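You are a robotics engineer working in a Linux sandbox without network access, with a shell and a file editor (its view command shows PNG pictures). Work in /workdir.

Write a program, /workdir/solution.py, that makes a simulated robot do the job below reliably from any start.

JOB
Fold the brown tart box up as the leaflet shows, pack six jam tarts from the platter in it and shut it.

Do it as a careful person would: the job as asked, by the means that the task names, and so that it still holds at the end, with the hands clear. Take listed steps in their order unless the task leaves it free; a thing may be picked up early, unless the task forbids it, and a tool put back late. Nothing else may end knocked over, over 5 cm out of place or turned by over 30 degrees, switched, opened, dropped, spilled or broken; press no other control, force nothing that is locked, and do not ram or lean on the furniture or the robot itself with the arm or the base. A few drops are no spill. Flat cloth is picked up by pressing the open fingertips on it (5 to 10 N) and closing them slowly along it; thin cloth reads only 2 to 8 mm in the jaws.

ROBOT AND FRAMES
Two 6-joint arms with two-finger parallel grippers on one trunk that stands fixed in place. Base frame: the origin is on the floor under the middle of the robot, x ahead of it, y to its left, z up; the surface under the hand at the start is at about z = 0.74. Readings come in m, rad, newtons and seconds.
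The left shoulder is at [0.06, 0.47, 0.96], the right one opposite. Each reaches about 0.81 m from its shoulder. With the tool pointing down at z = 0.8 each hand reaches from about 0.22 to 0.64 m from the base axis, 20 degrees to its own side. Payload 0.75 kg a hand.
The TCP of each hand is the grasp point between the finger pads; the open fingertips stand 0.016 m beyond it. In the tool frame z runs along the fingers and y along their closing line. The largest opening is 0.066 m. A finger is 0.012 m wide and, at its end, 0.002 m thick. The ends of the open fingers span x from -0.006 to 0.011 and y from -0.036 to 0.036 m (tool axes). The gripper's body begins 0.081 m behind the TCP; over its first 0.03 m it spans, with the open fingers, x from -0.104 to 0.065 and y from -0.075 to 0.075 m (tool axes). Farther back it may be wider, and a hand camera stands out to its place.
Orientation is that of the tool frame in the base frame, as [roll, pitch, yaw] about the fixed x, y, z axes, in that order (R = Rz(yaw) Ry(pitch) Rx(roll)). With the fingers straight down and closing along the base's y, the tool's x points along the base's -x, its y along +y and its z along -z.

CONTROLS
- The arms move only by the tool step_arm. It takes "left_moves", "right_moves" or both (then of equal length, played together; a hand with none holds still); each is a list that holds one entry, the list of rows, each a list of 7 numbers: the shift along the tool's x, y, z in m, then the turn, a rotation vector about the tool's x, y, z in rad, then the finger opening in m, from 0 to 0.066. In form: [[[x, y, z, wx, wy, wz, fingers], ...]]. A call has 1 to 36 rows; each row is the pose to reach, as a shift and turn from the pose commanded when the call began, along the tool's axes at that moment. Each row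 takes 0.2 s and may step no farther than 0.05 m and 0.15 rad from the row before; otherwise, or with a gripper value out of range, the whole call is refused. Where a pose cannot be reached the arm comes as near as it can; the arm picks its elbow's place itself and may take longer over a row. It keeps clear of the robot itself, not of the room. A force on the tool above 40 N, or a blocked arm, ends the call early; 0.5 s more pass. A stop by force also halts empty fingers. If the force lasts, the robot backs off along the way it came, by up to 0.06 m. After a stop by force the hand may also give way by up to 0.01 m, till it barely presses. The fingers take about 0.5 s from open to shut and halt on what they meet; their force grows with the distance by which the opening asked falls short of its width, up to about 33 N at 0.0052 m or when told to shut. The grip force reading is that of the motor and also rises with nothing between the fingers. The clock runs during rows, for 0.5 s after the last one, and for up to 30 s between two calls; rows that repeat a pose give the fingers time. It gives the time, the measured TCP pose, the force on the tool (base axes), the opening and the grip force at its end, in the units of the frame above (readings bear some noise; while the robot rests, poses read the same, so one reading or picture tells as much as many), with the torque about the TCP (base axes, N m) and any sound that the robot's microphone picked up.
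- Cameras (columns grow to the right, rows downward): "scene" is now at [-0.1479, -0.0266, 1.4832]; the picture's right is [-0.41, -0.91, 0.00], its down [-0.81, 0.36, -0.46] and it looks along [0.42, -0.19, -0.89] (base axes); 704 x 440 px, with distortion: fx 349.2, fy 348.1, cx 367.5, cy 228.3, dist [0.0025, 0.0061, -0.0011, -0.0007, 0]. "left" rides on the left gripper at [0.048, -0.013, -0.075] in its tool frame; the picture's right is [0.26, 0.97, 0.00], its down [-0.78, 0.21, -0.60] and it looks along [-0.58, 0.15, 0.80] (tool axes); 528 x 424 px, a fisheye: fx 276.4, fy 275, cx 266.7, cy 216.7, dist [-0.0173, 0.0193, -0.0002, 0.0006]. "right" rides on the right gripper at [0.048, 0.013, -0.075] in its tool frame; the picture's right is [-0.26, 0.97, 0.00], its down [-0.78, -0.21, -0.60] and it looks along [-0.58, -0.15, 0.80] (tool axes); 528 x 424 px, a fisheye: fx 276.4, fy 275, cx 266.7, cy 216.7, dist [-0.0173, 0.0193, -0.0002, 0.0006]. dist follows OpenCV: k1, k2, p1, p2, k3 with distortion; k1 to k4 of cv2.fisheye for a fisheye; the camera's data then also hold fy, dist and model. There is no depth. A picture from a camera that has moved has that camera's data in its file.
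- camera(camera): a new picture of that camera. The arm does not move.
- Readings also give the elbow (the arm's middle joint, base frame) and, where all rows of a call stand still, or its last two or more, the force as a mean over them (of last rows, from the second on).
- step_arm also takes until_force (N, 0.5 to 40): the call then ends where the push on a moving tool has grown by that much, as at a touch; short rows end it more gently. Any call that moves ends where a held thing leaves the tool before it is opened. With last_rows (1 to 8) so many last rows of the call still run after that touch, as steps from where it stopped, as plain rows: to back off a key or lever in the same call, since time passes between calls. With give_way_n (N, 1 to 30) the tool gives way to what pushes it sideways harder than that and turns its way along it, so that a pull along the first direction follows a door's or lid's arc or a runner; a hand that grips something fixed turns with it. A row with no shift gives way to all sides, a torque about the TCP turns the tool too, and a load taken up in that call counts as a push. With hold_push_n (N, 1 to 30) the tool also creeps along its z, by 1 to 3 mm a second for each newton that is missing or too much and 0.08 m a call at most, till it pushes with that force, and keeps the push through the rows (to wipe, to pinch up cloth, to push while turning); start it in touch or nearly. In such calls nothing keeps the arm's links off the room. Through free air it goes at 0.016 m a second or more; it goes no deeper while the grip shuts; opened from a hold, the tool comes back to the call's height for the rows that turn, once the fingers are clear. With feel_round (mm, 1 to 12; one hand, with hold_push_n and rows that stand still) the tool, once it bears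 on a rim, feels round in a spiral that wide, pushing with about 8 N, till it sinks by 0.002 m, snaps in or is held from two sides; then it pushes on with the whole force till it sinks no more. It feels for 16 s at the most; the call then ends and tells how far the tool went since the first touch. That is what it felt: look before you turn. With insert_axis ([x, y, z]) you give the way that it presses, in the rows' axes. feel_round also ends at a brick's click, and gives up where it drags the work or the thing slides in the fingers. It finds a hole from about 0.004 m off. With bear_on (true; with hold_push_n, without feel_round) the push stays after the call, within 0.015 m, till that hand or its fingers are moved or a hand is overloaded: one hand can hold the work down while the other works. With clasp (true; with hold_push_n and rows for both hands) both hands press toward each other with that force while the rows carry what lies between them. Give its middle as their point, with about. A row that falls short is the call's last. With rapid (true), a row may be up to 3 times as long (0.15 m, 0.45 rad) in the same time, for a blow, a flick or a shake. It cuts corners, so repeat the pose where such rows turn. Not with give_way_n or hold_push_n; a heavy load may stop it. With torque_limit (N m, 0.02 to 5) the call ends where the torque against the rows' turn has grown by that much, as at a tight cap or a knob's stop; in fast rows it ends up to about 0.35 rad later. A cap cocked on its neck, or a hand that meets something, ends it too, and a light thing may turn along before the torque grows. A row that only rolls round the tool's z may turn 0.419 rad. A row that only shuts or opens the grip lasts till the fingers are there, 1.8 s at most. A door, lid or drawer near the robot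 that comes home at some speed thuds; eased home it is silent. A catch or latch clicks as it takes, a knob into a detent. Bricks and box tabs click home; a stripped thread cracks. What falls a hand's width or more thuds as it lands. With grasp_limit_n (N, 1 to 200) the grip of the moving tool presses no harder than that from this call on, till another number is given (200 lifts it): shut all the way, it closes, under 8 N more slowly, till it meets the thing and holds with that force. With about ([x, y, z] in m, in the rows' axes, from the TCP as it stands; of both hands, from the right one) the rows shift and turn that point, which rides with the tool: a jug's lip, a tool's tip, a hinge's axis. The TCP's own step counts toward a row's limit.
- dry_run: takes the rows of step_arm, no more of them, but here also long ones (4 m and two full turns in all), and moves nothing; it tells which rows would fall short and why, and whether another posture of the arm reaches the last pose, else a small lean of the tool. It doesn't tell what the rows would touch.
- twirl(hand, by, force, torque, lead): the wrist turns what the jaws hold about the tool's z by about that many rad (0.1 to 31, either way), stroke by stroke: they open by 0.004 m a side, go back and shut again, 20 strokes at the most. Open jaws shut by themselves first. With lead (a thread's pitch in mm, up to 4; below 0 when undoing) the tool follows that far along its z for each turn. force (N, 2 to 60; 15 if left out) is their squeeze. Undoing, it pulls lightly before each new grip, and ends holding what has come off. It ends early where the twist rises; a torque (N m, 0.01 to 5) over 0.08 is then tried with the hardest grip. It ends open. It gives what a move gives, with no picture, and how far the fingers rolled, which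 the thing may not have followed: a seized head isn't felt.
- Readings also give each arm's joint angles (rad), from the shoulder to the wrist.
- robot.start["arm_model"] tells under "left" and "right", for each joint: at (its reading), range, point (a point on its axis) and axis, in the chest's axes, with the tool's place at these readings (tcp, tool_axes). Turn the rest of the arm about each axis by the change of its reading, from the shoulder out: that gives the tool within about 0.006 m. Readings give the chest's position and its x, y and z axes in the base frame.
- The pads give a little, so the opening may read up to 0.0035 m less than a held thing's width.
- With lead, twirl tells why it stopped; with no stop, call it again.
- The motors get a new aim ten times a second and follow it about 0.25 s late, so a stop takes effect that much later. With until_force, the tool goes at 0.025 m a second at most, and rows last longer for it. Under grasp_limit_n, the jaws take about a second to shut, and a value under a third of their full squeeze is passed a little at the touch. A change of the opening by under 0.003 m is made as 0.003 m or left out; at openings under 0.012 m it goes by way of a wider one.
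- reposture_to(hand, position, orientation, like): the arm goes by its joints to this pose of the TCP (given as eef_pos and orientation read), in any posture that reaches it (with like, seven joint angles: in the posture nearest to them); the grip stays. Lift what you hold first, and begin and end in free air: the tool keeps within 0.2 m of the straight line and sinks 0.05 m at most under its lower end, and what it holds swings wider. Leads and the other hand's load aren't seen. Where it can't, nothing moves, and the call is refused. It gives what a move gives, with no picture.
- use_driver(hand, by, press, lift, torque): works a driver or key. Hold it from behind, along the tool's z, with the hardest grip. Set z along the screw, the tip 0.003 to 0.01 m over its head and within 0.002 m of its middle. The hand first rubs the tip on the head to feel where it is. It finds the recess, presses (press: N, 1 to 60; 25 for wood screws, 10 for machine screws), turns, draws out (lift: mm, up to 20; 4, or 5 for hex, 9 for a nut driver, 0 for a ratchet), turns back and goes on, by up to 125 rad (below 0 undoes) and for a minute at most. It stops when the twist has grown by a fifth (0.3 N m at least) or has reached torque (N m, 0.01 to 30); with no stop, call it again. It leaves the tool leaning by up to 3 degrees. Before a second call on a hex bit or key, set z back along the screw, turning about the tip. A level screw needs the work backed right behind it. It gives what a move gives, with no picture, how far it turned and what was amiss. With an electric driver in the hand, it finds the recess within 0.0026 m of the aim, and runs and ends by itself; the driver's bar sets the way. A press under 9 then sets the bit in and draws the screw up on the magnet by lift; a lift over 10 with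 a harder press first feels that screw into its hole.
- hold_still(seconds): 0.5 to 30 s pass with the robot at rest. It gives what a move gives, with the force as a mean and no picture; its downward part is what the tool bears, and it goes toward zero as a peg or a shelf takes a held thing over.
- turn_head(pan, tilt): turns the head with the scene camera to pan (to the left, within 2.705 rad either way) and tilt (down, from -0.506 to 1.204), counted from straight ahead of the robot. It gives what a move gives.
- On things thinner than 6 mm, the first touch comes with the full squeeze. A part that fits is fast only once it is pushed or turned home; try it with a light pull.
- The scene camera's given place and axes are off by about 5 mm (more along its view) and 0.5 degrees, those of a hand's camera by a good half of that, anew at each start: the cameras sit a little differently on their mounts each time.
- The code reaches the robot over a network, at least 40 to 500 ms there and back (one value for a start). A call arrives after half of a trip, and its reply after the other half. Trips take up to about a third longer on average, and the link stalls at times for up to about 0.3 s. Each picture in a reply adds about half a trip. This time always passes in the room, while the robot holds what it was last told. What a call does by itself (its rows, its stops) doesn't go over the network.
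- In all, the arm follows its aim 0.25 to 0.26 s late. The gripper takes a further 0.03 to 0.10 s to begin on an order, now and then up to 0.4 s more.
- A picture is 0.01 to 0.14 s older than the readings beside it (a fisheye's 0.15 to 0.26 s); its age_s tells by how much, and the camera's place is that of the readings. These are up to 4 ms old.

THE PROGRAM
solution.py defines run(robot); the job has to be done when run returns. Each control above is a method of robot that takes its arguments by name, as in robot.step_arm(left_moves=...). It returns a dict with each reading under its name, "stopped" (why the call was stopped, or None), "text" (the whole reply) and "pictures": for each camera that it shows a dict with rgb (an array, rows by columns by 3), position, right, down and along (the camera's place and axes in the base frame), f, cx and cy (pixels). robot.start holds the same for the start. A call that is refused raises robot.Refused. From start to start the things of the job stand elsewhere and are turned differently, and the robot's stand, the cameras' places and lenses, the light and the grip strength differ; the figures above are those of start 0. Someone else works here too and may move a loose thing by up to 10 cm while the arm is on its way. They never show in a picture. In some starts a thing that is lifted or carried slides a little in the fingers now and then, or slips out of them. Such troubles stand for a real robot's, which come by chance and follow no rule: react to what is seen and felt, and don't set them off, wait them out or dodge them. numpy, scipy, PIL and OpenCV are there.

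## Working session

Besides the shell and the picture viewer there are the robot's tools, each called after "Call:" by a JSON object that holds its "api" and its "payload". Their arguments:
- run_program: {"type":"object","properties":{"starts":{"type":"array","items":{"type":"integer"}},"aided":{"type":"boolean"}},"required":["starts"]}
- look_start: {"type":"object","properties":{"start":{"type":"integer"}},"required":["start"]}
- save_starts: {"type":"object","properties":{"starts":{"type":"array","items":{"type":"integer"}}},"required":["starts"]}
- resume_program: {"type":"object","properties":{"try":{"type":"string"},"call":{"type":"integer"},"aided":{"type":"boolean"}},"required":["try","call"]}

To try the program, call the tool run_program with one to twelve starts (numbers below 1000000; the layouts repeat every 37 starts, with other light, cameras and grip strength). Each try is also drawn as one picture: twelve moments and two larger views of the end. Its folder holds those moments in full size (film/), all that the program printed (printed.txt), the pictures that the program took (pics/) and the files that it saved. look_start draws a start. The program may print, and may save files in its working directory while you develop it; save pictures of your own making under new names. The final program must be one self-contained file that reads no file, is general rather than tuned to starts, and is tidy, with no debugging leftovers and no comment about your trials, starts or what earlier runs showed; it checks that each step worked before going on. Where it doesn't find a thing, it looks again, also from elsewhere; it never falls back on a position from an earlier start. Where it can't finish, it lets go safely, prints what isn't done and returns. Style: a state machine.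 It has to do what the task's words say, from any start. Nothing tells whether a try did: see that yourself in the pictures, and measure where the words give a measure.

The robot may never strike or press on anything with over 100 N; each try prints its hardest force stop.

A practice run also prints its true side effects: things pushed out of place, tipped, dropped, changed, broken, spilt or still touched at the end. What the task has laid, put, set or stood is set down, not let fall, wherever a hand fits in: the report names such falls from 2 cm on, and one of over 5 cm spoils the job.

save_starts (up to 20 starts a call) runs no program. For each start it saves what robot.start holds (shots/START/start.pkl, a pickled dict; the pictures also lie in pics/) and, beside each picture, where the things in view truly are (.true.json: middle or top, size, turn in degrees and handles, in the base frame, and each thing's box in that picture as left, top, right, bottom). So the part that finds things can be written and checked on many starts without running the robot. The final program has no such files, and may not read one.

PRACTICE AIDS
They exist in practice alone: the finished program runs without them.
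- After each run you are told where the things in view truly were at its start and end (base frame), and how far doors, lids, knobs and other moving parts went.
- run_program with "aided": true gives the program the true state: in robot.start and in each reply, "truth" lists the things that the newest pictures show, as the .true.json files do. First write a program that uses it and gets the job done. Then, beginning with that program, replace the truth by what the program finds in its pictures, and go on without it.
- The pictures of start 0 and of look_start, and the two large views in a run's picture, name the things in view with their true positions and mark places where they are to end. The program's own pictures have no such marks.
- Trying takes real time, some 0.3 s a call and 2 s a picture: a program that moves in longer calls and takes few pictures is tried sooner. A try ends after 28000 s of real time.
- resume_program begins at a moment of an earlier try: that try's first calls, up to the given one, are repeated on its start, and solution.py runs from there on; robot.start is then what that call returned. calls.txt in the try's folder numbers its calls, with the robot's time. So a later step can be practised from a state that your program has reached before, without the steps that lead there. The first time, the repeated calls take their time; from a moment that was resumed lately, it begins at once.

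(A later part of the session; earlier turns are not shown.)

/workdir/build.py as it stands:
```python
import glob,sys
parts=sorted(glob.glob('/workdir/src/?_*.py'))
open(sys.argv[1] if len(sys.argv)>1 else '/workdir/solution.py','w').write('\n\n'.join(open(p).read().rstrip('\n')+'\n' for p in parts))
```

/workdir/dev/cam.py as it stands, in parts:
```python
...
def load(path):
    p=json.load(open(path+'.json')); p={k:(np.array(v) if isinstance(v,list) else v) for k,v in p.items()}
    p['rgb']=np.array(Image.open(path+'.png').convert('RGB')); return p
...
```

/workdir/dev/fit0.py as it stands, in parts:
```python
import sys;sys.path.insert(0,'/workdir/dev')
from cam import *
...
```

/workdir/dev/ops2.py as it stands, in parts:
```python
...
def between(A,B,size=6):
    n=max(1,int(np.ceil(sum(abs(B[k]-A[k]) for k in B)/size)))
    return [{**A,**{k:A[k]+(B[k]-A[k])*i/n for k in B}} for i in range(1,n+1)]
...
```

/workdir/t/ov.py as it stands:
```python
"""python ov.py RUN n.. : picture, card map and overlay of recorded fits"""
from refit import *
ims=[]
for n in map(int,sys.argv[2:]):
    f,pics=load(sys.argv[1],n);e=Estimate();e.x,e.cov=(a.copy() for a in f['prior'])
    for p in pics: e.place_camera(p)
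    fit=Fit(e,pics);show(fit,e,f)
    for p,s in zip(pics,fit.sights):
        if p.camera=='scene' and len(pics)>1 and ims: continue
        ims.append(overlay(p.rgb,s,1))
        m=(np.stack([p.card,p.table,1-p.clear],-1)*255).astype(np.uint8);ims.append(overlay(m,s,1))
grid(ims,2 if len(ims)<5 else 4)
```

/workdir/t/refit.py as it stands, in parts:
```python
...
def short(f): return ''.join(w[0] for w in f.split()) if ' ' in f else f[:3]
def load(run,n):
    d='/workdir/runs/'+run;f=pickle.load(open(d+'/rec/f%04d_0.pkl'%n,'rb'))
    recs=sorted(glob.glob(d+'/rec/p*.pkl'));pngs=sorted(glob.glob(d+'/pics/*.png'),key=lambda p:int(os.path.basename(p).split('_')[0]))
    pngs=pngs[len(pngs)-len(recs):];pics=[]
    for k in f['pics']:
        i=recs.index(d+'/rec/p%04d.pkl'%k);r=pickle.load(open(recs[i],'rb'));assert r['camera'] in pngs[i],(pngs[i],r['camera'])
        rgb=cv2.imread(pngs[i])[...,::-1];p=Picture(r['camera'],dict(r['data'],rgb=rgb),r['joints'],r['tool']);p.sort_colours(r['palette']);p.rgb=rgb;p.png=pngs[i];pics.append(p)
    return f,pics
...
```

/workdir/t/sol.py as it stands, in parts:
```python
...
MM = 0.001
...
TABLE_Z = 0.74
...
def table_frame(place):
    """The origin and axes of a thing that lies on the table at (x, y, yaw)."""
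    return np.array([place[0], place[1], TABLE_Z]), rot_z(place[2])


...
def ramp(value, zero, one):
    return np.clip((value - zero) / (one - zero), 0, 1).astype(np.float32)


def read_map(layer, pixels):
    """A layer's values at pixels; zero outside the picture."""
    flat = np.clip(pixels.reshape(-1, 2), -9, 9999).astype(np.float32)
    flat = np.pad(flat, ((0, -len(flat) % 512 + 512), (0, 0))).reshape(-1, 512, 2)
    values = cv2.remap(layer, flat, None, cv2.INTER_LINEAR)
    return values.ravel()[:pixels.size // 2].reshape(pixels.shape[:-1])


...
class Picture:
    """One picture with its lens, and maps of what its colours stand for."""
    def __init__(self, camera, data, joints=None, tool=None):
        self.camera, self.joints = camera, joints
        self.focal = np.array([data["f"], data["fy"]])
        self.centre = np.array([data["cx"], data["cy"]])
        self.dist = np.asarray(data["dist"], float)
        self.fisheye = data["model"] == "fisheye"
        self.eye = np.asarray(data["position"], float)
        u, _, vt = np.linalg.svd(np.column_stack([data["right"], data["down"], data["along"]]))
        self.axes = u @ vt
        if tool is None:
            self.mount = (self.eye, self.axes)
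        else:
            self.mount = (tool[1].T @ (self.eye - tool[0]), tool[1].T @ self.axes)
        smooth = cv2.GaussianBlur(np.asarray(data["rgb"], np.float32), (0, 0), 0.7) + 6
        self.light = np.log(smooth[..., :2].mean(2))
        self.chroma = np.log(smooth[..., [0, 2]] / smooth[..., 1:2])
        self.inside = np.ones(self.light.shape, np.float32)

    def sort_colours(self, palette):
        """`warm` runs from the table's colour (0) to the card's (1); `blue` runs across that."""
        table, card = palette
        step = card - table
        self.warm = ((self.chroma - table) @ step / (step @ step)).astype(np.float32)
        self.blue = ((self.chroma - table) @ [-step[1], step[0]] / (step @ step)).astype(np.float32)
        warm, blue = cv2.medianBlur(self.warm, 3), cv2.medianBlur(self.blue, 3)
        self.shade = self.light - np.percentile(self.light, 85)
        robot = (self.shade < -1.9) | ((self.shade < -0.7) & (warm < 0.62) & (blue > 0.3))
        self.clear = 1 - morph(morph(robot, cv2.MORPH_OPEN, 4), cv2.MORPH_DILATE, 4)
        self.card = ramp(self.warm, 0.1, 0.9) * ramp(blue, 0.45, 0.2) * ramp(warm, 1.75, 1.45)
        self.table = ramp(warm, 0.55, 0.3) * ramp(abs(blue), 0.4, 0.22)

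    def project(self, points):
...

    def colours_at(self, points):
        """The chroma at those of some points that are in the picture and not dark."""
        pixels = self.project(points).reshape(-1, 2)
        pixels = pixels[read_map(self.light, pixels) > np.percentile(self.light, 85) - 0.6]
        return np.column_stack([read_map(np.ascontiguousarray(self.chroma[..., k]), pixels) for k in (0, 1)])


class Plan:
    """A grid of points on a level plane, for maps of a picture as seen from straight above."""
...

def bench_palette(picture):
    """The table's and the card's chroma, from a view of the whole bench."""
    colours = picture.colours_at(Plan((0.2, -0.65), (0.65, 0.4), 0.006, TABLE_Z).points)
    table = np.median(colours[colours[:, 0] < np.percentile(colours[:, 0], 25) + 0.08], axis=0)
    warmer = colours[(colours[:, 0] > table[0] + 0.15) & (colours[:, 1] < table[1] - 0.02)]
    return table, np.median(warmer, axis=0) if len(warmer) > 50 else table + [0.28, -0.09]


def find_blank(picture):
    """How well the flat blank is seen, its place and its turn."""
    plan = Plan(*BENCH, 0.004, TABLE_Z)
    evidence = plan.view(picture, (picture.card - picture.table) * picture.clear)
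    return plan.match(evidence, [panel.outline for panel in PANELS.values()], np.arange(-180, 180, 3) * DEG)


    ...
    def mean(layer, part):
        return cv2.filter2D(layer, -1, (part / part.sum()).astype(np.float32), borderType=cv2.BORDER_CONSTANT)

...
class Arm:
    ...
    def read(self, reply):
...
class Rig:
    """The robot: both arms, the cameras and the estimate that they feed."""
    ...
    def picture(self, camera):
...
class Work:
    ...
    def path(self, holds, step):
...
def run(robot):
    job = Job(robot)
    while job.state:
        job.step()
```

```bash
cd /workdir/t; cat > ex.py <<'E'
"""start pictures: how well the card and the table are sorted, and what the survey finds"""
from common import *
np.set_printoptions(precision=2)
L=pickle.load(open('/workdir/t/layouts.pkl','rb'))
def palettes(S):
    class R: start=S
    return Rig(R).palettes
def stats(i):
    S=pickle.load(open('/workdir/shots/%d/start.pkl'%i,'rb'));l=L[i%37];pal=palettes(S)
    fr=table_frame((*l['box'][0],l['box'][1]));pts=fr[0]+np.array([(x,y,3) for x in range(-115,116,8) for y in range(-320,130,8)])*MM@fr[1].T
    out='%3d'%i;P={}
    for c in ('scene','right','left'):
        p=Picture(c,S['pictures'][c]);p.sort_colours(pal[c]);p.rgb=S['pictures'][c]['rgb'];P[c]=p
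        px=p.project(pts);ok=(read_map(p.inside,px)>.99)&(read_map(p.light,px)>np.percentile(p.light,85)-.4)
        rgb=cv2.GaussianBlur(np.asarray(p.rgb,np.float32),(0,0),1)
        out+=' | %s %s st %s top %3.0f'%(c[0],pal[c][0],pal[c][1]-pal[c][0] if c=='scene' else '',np.percentile(rgb[...,0],99.5))
        if ok.sum()>30:
            w=read_map(p.warm,px[ok]);R=read_map(np.ascontiguousarray(rgb[...,0]),px[ok]);out+=' R %3.0f %3.0f w %.2f %.2f low %2.0f%%'%(np.median(R),np.percentile(R,97),np.percentile(w,8),np.median(w),100*(read_map(p.card,px[ok])<.5).mean())
    return out,P
if __name__=='__main__':
    for i in eval(sys.argv[1]): print(stats(i)[0])
E
python ex.py "list(range(74))+[100,137,174]" | sed -E 's/ +/ /g'
```

```text
 0 | s [-0.12 -0.18] st [ 0.25 -0.07] top 244 R 228 238 w 0.94 0.99 low 1% | r [-0.09 -0.19] st top 255 R 239 255 w 0.65 0.98 low 7% | l [-0.11 -0.17] st top 236 R 222 237 w 0.97 1.01 low 0%
 1 | s [-0.1 -0.16] st [ 0.26 -0.07] top 232 R 221 232 w 0.96 1.00 low 1% | r [-0.14 -0.11] st top 222 R 194 205 w 0.38 1.01 low 9% | l [-0.11 -0.16] st top 202 R 189 202 w 0.97 1.01 low 0%
 2 | s [-0.14 -0.13] st [ 0.26 -0.07] top 215 R 205 220 w 0.96 1.00 low 1% | r [-0.15 -0.13] st top 204 R 190 202 w 0.80 1.01 low 7% | l [-0.12 -0.15] st top 226 R 212 226 w 0.94 0.99 low 0%
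 3 | s [-0.12 -0.2 ] st [ 0.26 -0.08] top 226 R 218 230 w 0.96 1.00 low 0% | r [-0.09 -0.21] st top 213 R 199 208 w 0.98 1.02 low 0% | l [-0.11 -0.18] st top 186 R 169 180 w 0.96 1.01 low 0%
 4 | s [-0.14 -0.14] st [ 0.25 -0.08] top 227 R 218 227 w 0.95 0.99 low 1% | r [-0.16 -0.13] st top 197 R 181 191 w 0.98 1.02 low 1% | l [-0.13 -0.15] st top 230 R 206 221 w 0.93 1.01 low 0%
 5 | s [-0.09 -0.13] st [ 0.25 -0.08] top 244 R 229 242 w 0.94 1.00 low 0% | r [-0.13 -0.14] st top 202 R 182 192 w 0.92 1.01 low 5% | l [-0.11 -0.15] st top 223 R 191 201 w 0.94 1.01 low 0%
 6 | s [-0.11 -0.2 ] st [ 0.26 -0.08] top 218 R 202 211 w 0.95 1.00 low 0% | r [-0.1 -0.2] st top 232 R 199 211 w 0.98 1.02 low 0% | l [-0.12 -0.21] st top 186 R 158 167 w 0.94 1.01 low 0%
 7 | s [-0.15 -0.09] st [ 0.26 -0.08] top 206 R 180 189 w 0.96 1.00 low 0% | r [-0.15 -0.12] st top 174 R 152 166 w 1.00 1.05 low 3% | l [-0.11 -0.14] st top 183 R 168 179 w 0.95 1.00 low 4%
 8 | s [-0.08 -0.19] st [ 0.25 -0.08] top 230 R 218 228 w 0.93 0.99 low 1% | r [-0.1 -0.15] st top 255 R 240 254 w 0.95 1.01 low 2% | l [-0.14 -0.12] st top 240 R 228 241 w 0.92 0.98 low 0%
 9 | s [-0.08 -0.15] st [ 0.27 -0.08] top 205 R 195 208 w 0.95 1.00 low 0% | r [-0.13 -0.12] st top 246 R 228 242 w 0.94 0.99 low 1% | l [-0.13 -0.11] st top 168 R 158 165 w 0.95 0.99 low 0%
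 10 | s [-0.08 -0.18] st [ 0.26 -0.08] top 221 R 212 225 w 0.95 1.00 low 0% | r [-0.06 -0.23] st top 191 R 177 186 w 0.98 1.03 low 3% | l [-0.1 -0.19] st top 224 R 184 198 w 0.99 1.02 low 0%
 11 | s [-0.15 -0.13] st [ 0.26 -0.07] top 215 R 192 202 w 0.94 0.99 low 0% | r [-0.15 -0.15] st top 209 R 180 192 w 0.96 1.01 low 0% | l [-0.13 -0.15] st top 210 R 198 208 w 0.94 0.99 low 0%
 12 | s [-0.1 -0.17] st [ 0.24 -0.07] top 226 R 221 227 w 0.92 0.98 low 1% | r [-0.12 -0.16] st top 244 R 236 244 w 0.97 1.02 low 1% | l [-0.08 -0.21] st top 213 R 196 210 w 1.01 1.06 low 0%
 13 | s [-0.12 -0.15] st [ 0.26 -0.09] top 199 R 176 187 w 0.95 1.00 low 0% | r [-0.11 -0.14] st top 240 R 220 233 w 0.83 0.93 low 3% | l [-0.1 -0.15] st top 212 R 180 188 w 0.93 0.99 low 0%
 14 | s [-0.08 -0.26] st [ 0.26 -0.08] top 215 R 206 217 w 0.95 1.00 low 1% | r [-0.06 -0.26] st top 226 R 209 223 w 0.96 1.00 low 1% | l [-0.11 -0.21] st top 228 R 209 232 w 0.95 0.99 low 0%
 15 | s [-0.1 -0.2] st [ 0.21 -0.08] top 255 R 254 255 w 0.80 0.96 low 0% | r [-0.11 -0.18] st top 227 R 213 224 w 1.11 1.18 low 2% | l [-0.09 -0.19] st top 209 R 201 209 w 1.09 1.16 low 1%
 16 | s [-0.06 -0.2 ] st [ 0.26 -0.08] top 228 R 219 230 w 0.95 1.00 low 1% | r [-0.02 -0.24] st top 237 R 226 237 w 0.98 1.02 low 0% | l [ 0.01 -0.27] st top 223
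 17 | s [-0.1 -0.23] st [ 0.26 -0.09] top 199 R 188 200 w 0.95 1.00 low 0% | r [-0.06 -0.23] st top 190 R 169 185 w 0.93 1.00 low 4% | l [-0.04 -0.28] st top 192 R 160 177 w 0.94 0.99 low 0%
 18 | s [-0.13 -0.19] st [ 0.27 -0.08] top 179 R 170 178 w 0.96 1.00 low 0% | r [-0.14 -0.18] st top 203 R 190 201 w 0.96 1.00 low 0% | l [-0.13 -0.19] st top 186 R 158 171 w -0.01 0.95 low 24%
 19 | s [-0.11 -0.18] st [ 0.26 -0.08] top 198 R 187 198 w 0.95 1.00 low 1% | r [-0.12 -0.18] st top 182 R 167 180 w 0.97 1.01 low 1% | l [-0.09 -0.17] st top 240 R 227 240 w 0.91 0.98 low 3%
 20 | s [-0.08 -0.19] st [ 0.26 -0.08] top 192 R 185 195 w 0.95 0.99 low 0% | r [-0.08 -0.18] st top 245 R 224 234 w 0.95 0.99 low 1% | l [-0.06 -0.19] st top 209
 21 | s [-0.19 -0.13] st [ 0.26 -0.07] top 209 R 199 209 w 0.95 1.00 low 1% | r [-0.16 -0.15] st top 180 R 167 176 w 0.97 1.03 low 0% | l [-0.14 -0.17] st top 192 R 168 179 w 0.97 1.02 low 0%
 22 | s [-0.14 -0.13] st [ 0.26 -0.09] top 195 R 180 198 w 0.95 1.00 low 0% | r [-0.16 -0.11] st top 198 R 173 191 w 0.96 1.00 low 1% | l [-0.12 -0.13] st top 180 R 150 164 w 0.94 1.00 low 0%
 23 | s [-0.14 -0.11] st [ 0.26 -0.08] top 206 R 195 206 w 0.95 1.00 low 0% | r [-0.12 -0.12] st top 215 R 202 213 w 0.86 0.94 low 1% | l [-0.12 -0.11] st top 184 R 176 184 w 0.87 0.98 low 2%
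 24 | s [-0.07 -0.19] st [ 0.24 -0.08] top 248 R 226 237 w 0.87 0.99 low 0% | r [-0.08 -0.18] st top 240 R 224 238 w 0.95 1.04 low 1% | l [-0.09 -0.15] st top 233 R 222 228 w 0.93 1.03 low 0%
 25 | s [-0.12 -0.16] st [ 0.27 -0.08] top 165 R 154 167 w 0.96 1.00 low 0% | r [-0.14 -0.15] st top 164 R 155 163 w 0.97 1.01 low 1% | l [-0.11 -0.15] st top 197 R 171 182 w 0.94 0.98 low 0%
 26 | s [-0.08 -0.17] st [ 0.2 -0.06] top 232 R 229 233 w 0.70 0.90 low 1% | r [-0. -0.21] st top 255 R 255 255 w 0.04 0.18 low 81% | l [-0.02 -0.2 ] st top 240 R 226 235 w 1.03 1.16 low 1%
 27 | s [-0.09 -0.19] st [ 0.26 -0.08] top 226 R 207 217 w 0.95 0.99 low 1% | r [-0.08 -0.18] st top 201 R 178 189 w 0.98 1.02 low 0% | l [-0.09 -0.2 ] st top 203 R 179 188 w 0.88 0.99 low 0%
 28 | s [-0.08 -0.2 ] st [ 0.26 -0.08] top 238 R 224 237 w 0.92 1.00 low 1% | r [-0.07 -0.22] st top 225 R 202 213 w 0.91 0.99 low 1% | l [-0.07 -0.2 ] st top 245 R 236 243 w 0.92 0.97 low 0%
 29 | s [-0.11 -0.2 ] st [ 0.26 -0.09] top 218 R 201 211 w 0.95 1.00 low 0% | r [-0.09 -0.21] st top 206 R 184 196 w 0.97 1.01 low 0% | l [-0.07 -0.21] st top 194 R 184 196 w 0.94 1.00 low 0%
 30 | s [-0.1 -0.12] st [ 0.26 -0.08] top 191 R 179 188 w 0.95 1.00 low 0% | r [-0.12 -0.11] st top 184 R 163 173 w 0.95 1.01 low 2% | l [-0.11 -0.14] st top 224 R 212 228 w 0.93 0.98 low 0%
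 31 | s [-0.16 -0.14] st [ 0.26 -0.08] top 205 R 193 205 w 0.96 1.00 low 1% | r [-0.05 -0.21] st top 211 R 187 200 w 0.97 1.02 low 1% | l [-0.1 -0.19] st top 202 R 165 189 w 0.86 0.98 low 5%
 32 | s [-0.17 -0.12] st [ 0.26 -0.07] top 194 R 182 195 w 0.93 0.99 low 1% | r [-0.14 -0.12] st top 192 R 180 191 w 0.98 1.02 low 0% | l [-0.15 -0.14] st top 194 R 157 168 w 0.97 1.01 low 0%
 33 | s [-0.1 -0.19] st [ 0.25 -0.07] top 238 R 206 219 w 0.93 0.99 low 1% | r [-0.18 -0.08] st top 198 R 166 176 w 0.95 1.01 low 1% | l [-0.11 -0.18] st top 223 R 209 223 w 0.93 1.00 low 0%
 34 | s [-0.04 -0.26] st [ 0.25 -0.08] top 216 R 208 219 w 0.94 0.99 low 1% | r [-0.12 -0.23] st top 208 R 189 197 w 0.96 1.01 low 2% | l [-0.07 -0.26] st top 217
 35 | s [-0.14 -0.15] st [ 0.27 -0.09] top 185 R 178 187 w 0.96 1.00 low 0% | r [-0.13 -0.15] st top 192 R 174 185 w 0.94 0.99 low 0% | l [-0.12 -0.15] st top 187 R 178 186 w 0.95 1.00 low 0%
 36 | s [-0.11 -0.18] st [ 0.25 -0.08] top 224 R 217 226 w 0.93 0.99 low 0% | r [-0.12 -0.17] st top 207 R 197 204 w 0.96 1.03 low 3% | l [-0.1 -0.17] st top 214 R 209 215 w 0.82 0.91 low 1%
 37 | s [-0.09 -0.19] st [ 0.25 -0.08] top 227 R 216 229 w 0.94 0.99 low 0% | r [-0.07 -0.22] st top 219 R 195 214 w 0.85 1.01 low 6% | l [-0.03 -0.24] st top 223 R 183 195 w 0.96 1.02 low 0%
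 38 | s [-0.1 -0.17] st [ 0.26 -0.08] top 209 R 182 191 w 0.95 1.00 low 0% | r [-0.11 -0.17] st top 223 R 192 201 w 0.76 1.00 low 6% | l [-0.13 -0.14] st top 165 R 156 165 w 0.96 1.00 low 0%
 39 | s [-0.1 -0.19] st [ 0.26 -0.08] top 228 R 213 232 w 0.96 1.00 low 1% | r [-0.16 -0.16] st top 191 R 171 185 w 0.96 1.03 low 5% | l [-0.08 -0.2 ] st top 205 R 186 203 w 0.96 1.00 low 0%
 40 | s [-0.13 -0.17] st [ 0.26 -0.08] top 205 R 195 205 w 0.96 1.00 low 0% | r [-0.15 -0.16] st top 220 R 208 219 w 0.95 0.99 low 1% | l [-0.1 -0.17] st top 176 R 164 171 w 0.95 1.00 low 0%
 41 | s [-0.09 -0.16] st [ 0.26 -0.08] top 216 R 200 211 w 0.94 0.99 low 0% | r [-0.14 -0.13] st top 206 R 193 203 w 0.97 1.02 low 1% | l [-0.1 -0.18] st top 180 R 167 179 w 0.94 1.00 low 0%
 42 | s [-0.07 -0.21] st [ 0.26 -0.09] top 211 R 199 214 w 0.96 1.00 low 0% | r [-0.07 -0.18] st top 222 R 206 221 w 0.65 1.00 low 7% | l [-0.08 -0.2 ] st top 230 R 216 231 w 0.94 0.99 low 0%
 43 | s [-0.1 -0.17] st [ 0.25 -0.07] top 240 R 227 234 w 0.95 1.00 low 0% | r [-0.1 -0.07] st top 223 R 199 208 w 0.97 1.02 low 0% | l [-0.09 -0.18] st top 235 R 216 233 w 0.94 1.00 low 0%
 44 | s [-0.03 -0.19] st [ 0.26 -0.08] top 211 R 204 214 w 0.96 1.00 low 0% | r [-0.05 -0.19] st top 208 R 193 207 w 0.76 1.02 low 7% | l [-0.15 -0.14] st top 182 R 159 165 w 0.97 1.03 low 0%
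 45 | s [-0.13 -0.18] st [ 0.26 -0.08] top 240 R 219 229 w 0.94 1.00 low 0% | r [-0.11 -0.19] st top 243 R 225 239 w 0.95 1.00 low 1% | l [-0.13 -0.18] st top 209 R 193 203 w 0.93 0.99 low 0%
 46 | s [-0.08 -0.18] st [ 0.26 -0.09] top 203 R 193 204 w 0.95 1.00 low 1% | r [-0.14 -0.14] st top 228 R 205 223 w 0.95 0.99 low 1% | l [-0.08 -0.16] st top 151 R 143 150 w 0.95 1.00 low 0%
 47 | s [-0.13 -0.11] st [ 0.26 -0.08] top 183 R 174 185 w 0.96 1.00 low 0% | r [-0.15 -0.09] st top 206 R 188 197 w 0.97 1.02 low 1% | l [-0.15 -0.1 ] st top 194 R 178 194 w 0.92 0.98 low 2%
 48 | s [-0.12 -0.16] st [ 0.25 -0.07] top 229 R 209 218 w 0.95 0.99 low 0% | r [-0.12 -0.16] st top 201 R 173 183 w 0.96 1.01 low 0% | l [-0.09 -0.18] st top 191 R 176 185 w 0.92 1.00 low 0%
 49 | s [-0.06 -0.2 ] st [ 0.25 -0.08] top 252 R 228 240 w 0.95 0.99 low 0% | r [-0.05 -0.2 ] st top 230 R 188 200 w 0.98 1.03 low 0% | l [-0.08 -0.2 ] st top 250 R 234 253 w 0.94 0.99 low 0%
 50 | s [-0.12 -0.15] st [ 0.26 -0.08] top 215 R 188 200 w 0.95 1.00 low 0% | r [-0.08 -0.14] st top 231 R 206 219 w 0.94 1.01 low 1% | l [-0.09 -0.14] st top 235 R 208 219 w 0.92 0.98 low 0%
 51 | s [-0.14 -0.16] st [ 0.26 -0.07] top 198 R 178 185 w 0.95 1.00 low 1% | r [-0.12 -0.19] st top 212 R 179 186 w 0.95 1.00 low 0% | l [-0.12 -0.17] st top 178 R 158 166 w 0.94 0.99 low 0%
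 52 | s [-0.09 -0.21] st [ 0.26 -0.08] top 224 R 210 223 w 0.93 1.00 low 1% | r [-0.12 -0.18] st top 243 R 217 233 w 0.97 1.02 low 2% | l [-0.09 -0.2 ] st top 211 R 190 203 w 0.96 1.00 low 0%
 53 | s [-0.07 -0.17] st [ 0.25 -0.07] top 248 R 236 250 w 0.92 0.99 low 2% | r [-0.08 -0.18] st top 212 R 198 211 w 0.98 1.03 low 1% | l [-0.07 -0.19] st top 229 R 199 210 w 0.97 1.02 low 0%
 54 | s [-0.09 -0.21] st [ 0.26 -0.1 ] top 196 R 185 197 w 0.94 1.00 low 0% | r [-0.06 -0.25] st top 192 R 170 189 w 0.95 1.01 low 3% | l [-0.1 -0.2] st top 176 R 161 171 w 0.95 1.00 low 0%
 55 | s [-0.14 -0.17] st [ 0.25 -0.08] top 230 R 206 213 w 0.95 0.99 low 0% | r [-0.16 -0.18] st top 255 R 227 238 w 0.94 0.99 low 0% | l [-0.11 -0.18] st top 209 R 197 204 w 0.73 1.00 low 6%
 56 | s [-0.11 -0.17] st [ 0.26 -0.07] top 217 R 205 220 w 0.96 1.00 low 0% | r [-0.11 -0.18] st top 240 R 220 240 w 0.98 1.01 low 1% | l [-0.1 -0.18] st top 248 R 206 233 w 0.96 1.00 low 0%
 57 | s [-0.12 -0.19] st [ 0.26 -0.08] top 212 R 198 212 w 0.95 0.99 low 1% | r [-0.15 -0.19] st top 184 R 159 171 w 0.99 1.03 low 1% | l [-0.13 -0.2 ] st top 165 R 153 161 w 0.89 0.97 low 0%
 58 | s [-0.07 -0.25] st [ 0.26 -0.08] top 199 R 188 198 w 0.94 1.00 low 1% | r [-0.05 -0.25] st top 237 R 205 215 w 0.95 1.01 low 1% | l [-0.09 -0.23] st top 182 R 170 181 w 0.90 1.00 low 4%
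 59 | s [-0.06 -0.2 ] st [ 0.25 -0.08] top 255 R 254 255 w 0.73 0.96 low 1% | r [-0.11 -0.16] st top 247 R 224 241 w 1.00 1.05 low 1% | l [-0.09 -0.25] st top 223 R 206 221 w 0.99 1.05 low 0%
 60 | s [-0.16 -0.12] st [ 0.27 -0.09] top 195 R 167 176 w 0.94 1.00 low 0% | r [-0.08 -0.16] st top 254 R 220 237 w 0.88 0.98 low 1% | l [-0.13 -0.14] st top 202 R 193 202 w 0.87 0.98 low 3%
 61 | s [-0.13 -0.11] st [ 0.25 -0.08] top 227 R 218 227 w 0.94 1.00 low 1% | r [-0.13 -0.12] st top 230 R 207 219 w 0.89 1.00 low 4% | l [-0.13 -0.14] st top 228 R 223 227 w 0.85 0.90 low 0%
 62 | s [-0.13 -0.15] st [ 0.25 -0.07] top 245 R 236 247 w 0.94 0.99 low 0% | r [-0.13 -0.12] st top 215 R 201 212 w 0.97 1.02 low 2% | l [-0.1 -0.12] st top 241 R 219 232 w 0.95 1.00 low 0%
 63 | s [-0.13 -0.16] st [ 0.26 -0.08] top 237 R 232 239 w 0.96 1.00 low 1% | r [-0.12 -0.16] st top 206 R 196 204 w 0.97 1.02 low 2% | l [-0.13 -0.16] st top 195 R 183 192 w 0.96 1.01 low 1%
 64 | s [-0.12 -0.14] st [ 0.24 -0.07] top 235 R 229 238 w 0.90 0.98 low 1% | r [-0.09 -0.14] st top 229 R 210 224 w 1.01 1.04 low 0% | l [-0.08 -0.14] st top 255
 65 | s [-0.1 -0.16] st [ 0.26 -0.08] top 227 R 211 222 w 0.94 1.00 low 0% | r [-0.1 -0.15] st top 237 R 217 232 w 0.94 1.00 low 1% | l [-0.12 -0.15] st top 203 R 185 194 w 0.94 0.99 low 0%
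 66 | s [-0.14 -0.09] st [ 0.26 -0.08] top 249 R 232 241 w 0.95 1.00 low 0% | r [-0.14 -0.07] st top 232 R 200 210 w 0.95 1.00 low 1% | l [-0.18 -0.06] st top 188 R 178 191 w 0.96 1.01 low 0%
 67 | s [-0.09 -0.18] st [ 0.21 -0.07] top 250 R 248 252 w 0.86 0.97 low 0% | r [-0.11 -0.19] st top 242 R 233 243 w 0.99 1.12 low 5% | l [-0.11 -0.18] st top 253 R 247 253 w 1.07 1.14 low 0%
 68 | s [-0.13 -0.12] st [ 0.25 -0.08] top 237 R 231 239 w 0.95 0.99 low 1% | r [-0.15 -0.14] st top 236 R 222 236 w 0.98 1.02 low 0% | l [-0.09 -0.16] st top 245 R 218 231 w 0.91 0.99 low 3%
 69 | s [-0.05 -0.23] st [ 0.26 -0.08] top 216 R 206 217 w 0.93 0.99 low 1% | r [-0.07 -0.23] st top 193 R 166 177 w 0.99 1.03 low 0% | l [-0.09 -0.21] st top 172 R 156 164 w 0.90 1.01 low 0%
 70 | s [-0.12 -0.15] st [ 0.24 -0.07] top 217 R 210 220 w 0.87 0.95 low 2% | r [-0.07 -0.2 ] st top 229 R 216 228 w 1.00 1.04 low 2% | l [-0.08 -0.18] st top 250 R 216 234 w 0.95 1.07 low 0%
 71 | s [-0.08 -0.19] st [ 0.25 -0.08] top 217 R 204 216 w 0.95 1.00 low 1% | r [-0.11 -0.19] st top 184 R 160 168 w 0.98 1.02 low 1% | l [-0.04 -0.24] st top 211 R 184 189 w 0.89 0.99 low 0%
 72 | s [-0.11 -0.16] st [ 0.25 -0.08] top 247 R 239 249 w 0.93 0.99 low 0% | r [-0.11 -0.16] st top 243 R 233 243 w 0.95 1.01 low 1% | l [-0.1 -0.16] st top 235 R 230 235 w 0.87 0.92 low 0%
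 73 | s [-0.08 -0.22] st [ 0.26 -0.09] top 209 R 195 211 w 0.96 1.00 low 0% | r [-0.11 -0.2 ] st top 212 R 191 206 w 0.95 1.00 low 4% | l [-0.1 -0.21] st top 237 R 211 238 w 0.94 0.98 low 0%
100 | s [-0.11 -0.19] st [ 0.26 -0.08] top 204 R 195 205 w 0.96 1.00 low 0% | r [-0.1 -0.22] st top 212 R 190 206 w 0.96 1.01 low 1% | l [-0.1 -0.2] st top 170 R 154 162 w 0.79 0.99 low 4%
137 | s [-0.12 -0.15] st [ 0.26 -0.08] top 203 R 189 199 w 0.96 1.00 low 0% | r [-0.1 -0.16] st top 187 R 168 178 w 0.96 1.01 low 2% | l [-0.08 -0.18] st top 214 R 196 210 w 0.14 0.99 low 14%
174 | s [-0.08 -0.21] st [ 0.26 -0.09] top 200 R 195 203 w 0.96 1.00 low 0% | r [-0.06 -0.21] st top 226 R 212 224 w 0.94 0.99 low 2% | l [-0.06 -0.21] st top 192 R 179 189 w 0.94 0.99 low 1%
```

```bash
cd /workdir; python - <<'E'
import sys
sys.path.insert(0,'/workdir/dev'); from ed import *
sub('c','''        self.inside = np.ones(self.light.shape, np.float32)
''','''        self.glare = ramp(smooth[..., 0] / np.percentile(smooth[..., 0], 99.5), 0.96, 0.985)
        self.inside = np.ones(self.light.shape, np.float32)
''')
sub('c','''        """`warm` runs from the table's colour (0) to the card's (1); `blue` runs across that."""
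''','''        """`warm` runs from the table's colour (0) to the card's (1); `blue` runs across that.

        Where red is at the top of its range, the card looks paler than it is."""
''')
sub('c','''        self.blue = ((self.chroma - table) @ [-step[1]''','''        self.warm += self.glare * ramp(self.warm, 0, 0.15) * np.maximum(1 - self.warm, 0)
        self.blue = ((self.chroma - table) @ [-step[1]''')
between('c','    def colours_at','        return np.column_stack([read_map(np.ascont','''    def colours_at(self, points, glare=1.0):
        """The chroma at those of some points that are in the picture, not dark, and have no more than some glare."""
        pixels = self.project(points).reshape(-1, 2)
        pixels = pixels[(read_map(self.light, pixels) > np.percentile(self.light, 85) - 0.6)
                        & (read_map(self.glare, pixels) < glare + 0.01)]
''')
between('d','def bench_palette','def find_blank','''def bench_palette(picture):
    """The table's and the card's chroma, from a view of the whole bench."""
    points = Plan((0.2, -0.65), (0.65, 0.4), 0.006, TABLE_Z).points
    matt, colours = picture.colours_at(points, 0.5), picture.colours_at(points)
    table = np.median(matt[matt[:, 0] < np.percentile(matt[:, 0], 25) + 0.08], axis=0)
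    warmer = colours[(colours[:, 0] > table[0] + 0.15) & (colours[:, 1] < table[1] - 0.02)]
    step = np.median(warmer, axis=0) - table if len(warmer) > 50 else np.array([0.26, -0.08])
    return table, table + step * max(1, 0.25 / step[0])


''')
E
cd t; python ex.py "[0,8,15,16,18,20,26,34,43,59,64,67,137]" | sed -E 's/ +/ /g'; python - <<'E'
import re
s=open('/workdir/t/refit.py').read()
s=s.replace("p.sort_colours(r['palette'])","p.sort_colours(pal(run)[r['camera']])")
s=s.replace("def load(run,n):","""import functools
@functools.lru_cache(None)
def pal(run):
    class R: start=pickle.load(open('/workdir/shots/%s/start.pkl'%run.split('start')[1],'rb'))
    return Rig(R).palettes
def load(run,n):""")
open('/workdir/t/refit.py','w').write(s)
E
python ov.py 152_start26 9 17 21
```

```text
 0 | s [-0.12 -0.18] st [ 0.25 -0.07] top 244 R 228 238 w 0.94 0.99 low 1% | r [-0.09 -0.19] st top 255 R 239 255 w 0.65 1.00 low 7% | l [-0.11 -0.17] st top 236 R 222 237 w 0.98 1.01 low 0%
 8 | s [-0.08 -0.19] st [ 0.25 -0.08] top 230 R 218 228 w 0.95 1.00 low 1% | r [-0.1 -0.15] st top 255 R 240 254 w 0.97 1.01 low 2% | l [-0.14 -0.12] st top 240 R 228 241 w 0.95 0.99 low 0%
 15 | s [-0.1 -0.2] st [ 0.25 -0.09] top 255 R 254 255 w 0.97 1.00 low 0% | r [-0.11 -0.18] st top 227 R 213 224 w 0.95 1.00 low 2% | l [-0.09 -0.19] st top 209 R 201 209 w 0.92 0.98 low 1%
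 16 | s [-0.06 -0.2 ] st [ 0.26 -0.08] top 228 R 219 230 w 0.98 1.00 low 1% | r [-0.02 -0.24] st top 237 R 226 237 w 0.99 1.02 low 0% | l [ 0.01 -0.27] st top 223
 18 | s [-0.13 -0.19] st [ 0.27 -0.08] top 179 R 170 178 w 0.96 1.00 low 0% | r [-0.14 -0.18] st top 203 R 190 201 w 0.96 1.00 low 0% | l [-0.13 -0.19] st top 186 R 158 171 w -0.01 0.95 low 24%
 20 | s [-0.08 -0.19] st [ 0.26 -0.08] top 192 R 185 195 w 0.96 1.00 low 0% | r [-0.08 -0.18] st top 245 R 224 234 w 0.95 0.99 low 1% | l [-0.06 -0.19] st top 209
 26 | s [-0.08 -0.17] st [ 0.25 -0.08] top 232 R 229 233 w 0.85 0.99 low 1% | r [-0.05 -0.2 ] st top 255 R 255 255 w 1.00 1.00 low 1% | l [-0.02 -0.21] st top 240 R 226 235 w 0.87 0.93 low 1%
 34 | s [-0.04 -0.26] st [ 0.25 -0.08] top 216 R 208 219 w 0.94 1.00 low 1% | r [-0.12 -0.23] st top 208 R 189 197 w 0.96 1.01 low 2% | l [-0.07 -0.26] st top 217
 43 | s [-0.1 -0.17] st [ 0.25 -0.07] top 240 R 227 234 w 0.94 0.98 low 0% | r [-0.1 -0.07] st top 223 R 199 208 w 0.96 1.01 low 0% | l [-0.09 -0.18] st top 235 R 216 233 w 0.94 0.99 low 0%
 59 | s [-0.06 -0.2 ] st [ 0.25 -0.08] top 255 R 254 255 w 1.00 1.00 low 1% | r [-0.11 -0.16] st top 247 R 224 241 w 0.99 1.03 low 1% | l [-0.09 -0.25] st top 223 R 206 221 w 0.98 1.03 low 0%
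 64 | s [-0.12 -0.14] st [ 0.25 -0.08] top 235 R 229 238 w 0.92 0.99 low 1% | r [-0.09 -0.14] st top 229 R 210 224 w 0.97 1.00 low 0% | l [-0.08 -0.14] st top 255
 67 | s [-0.09 -0.18] st [ 0.25 -0.09] top 250 R 248 252 w 0.89 1.00 low 1% | r [-0.11 -0.19] st top 242 R 233 243 w 0.85 0.99 low 5% | l [-0.11 -0.18] st top 253 R 247 253 w 0.93 0.99 low 0%
137 | s [-0.12 -0.15] st [ 0.26 -0.08] top 203 R 189 199 w 0.96 1.00 low 0% | r [-0.1 -0.16] st top 187 R 168 178 w 0.96 1.01 low 2% | l [-0.08 -0.18] st top 214 R 196 210 w 0.14 0.99 low 14%
   [93. 87.] err [12.1 -3.6  1.1] 
   [91. 93.] err [9.1 0.3 1.1] 
   [89. 40.] err [-5.2 -3.2  0.2] 
```

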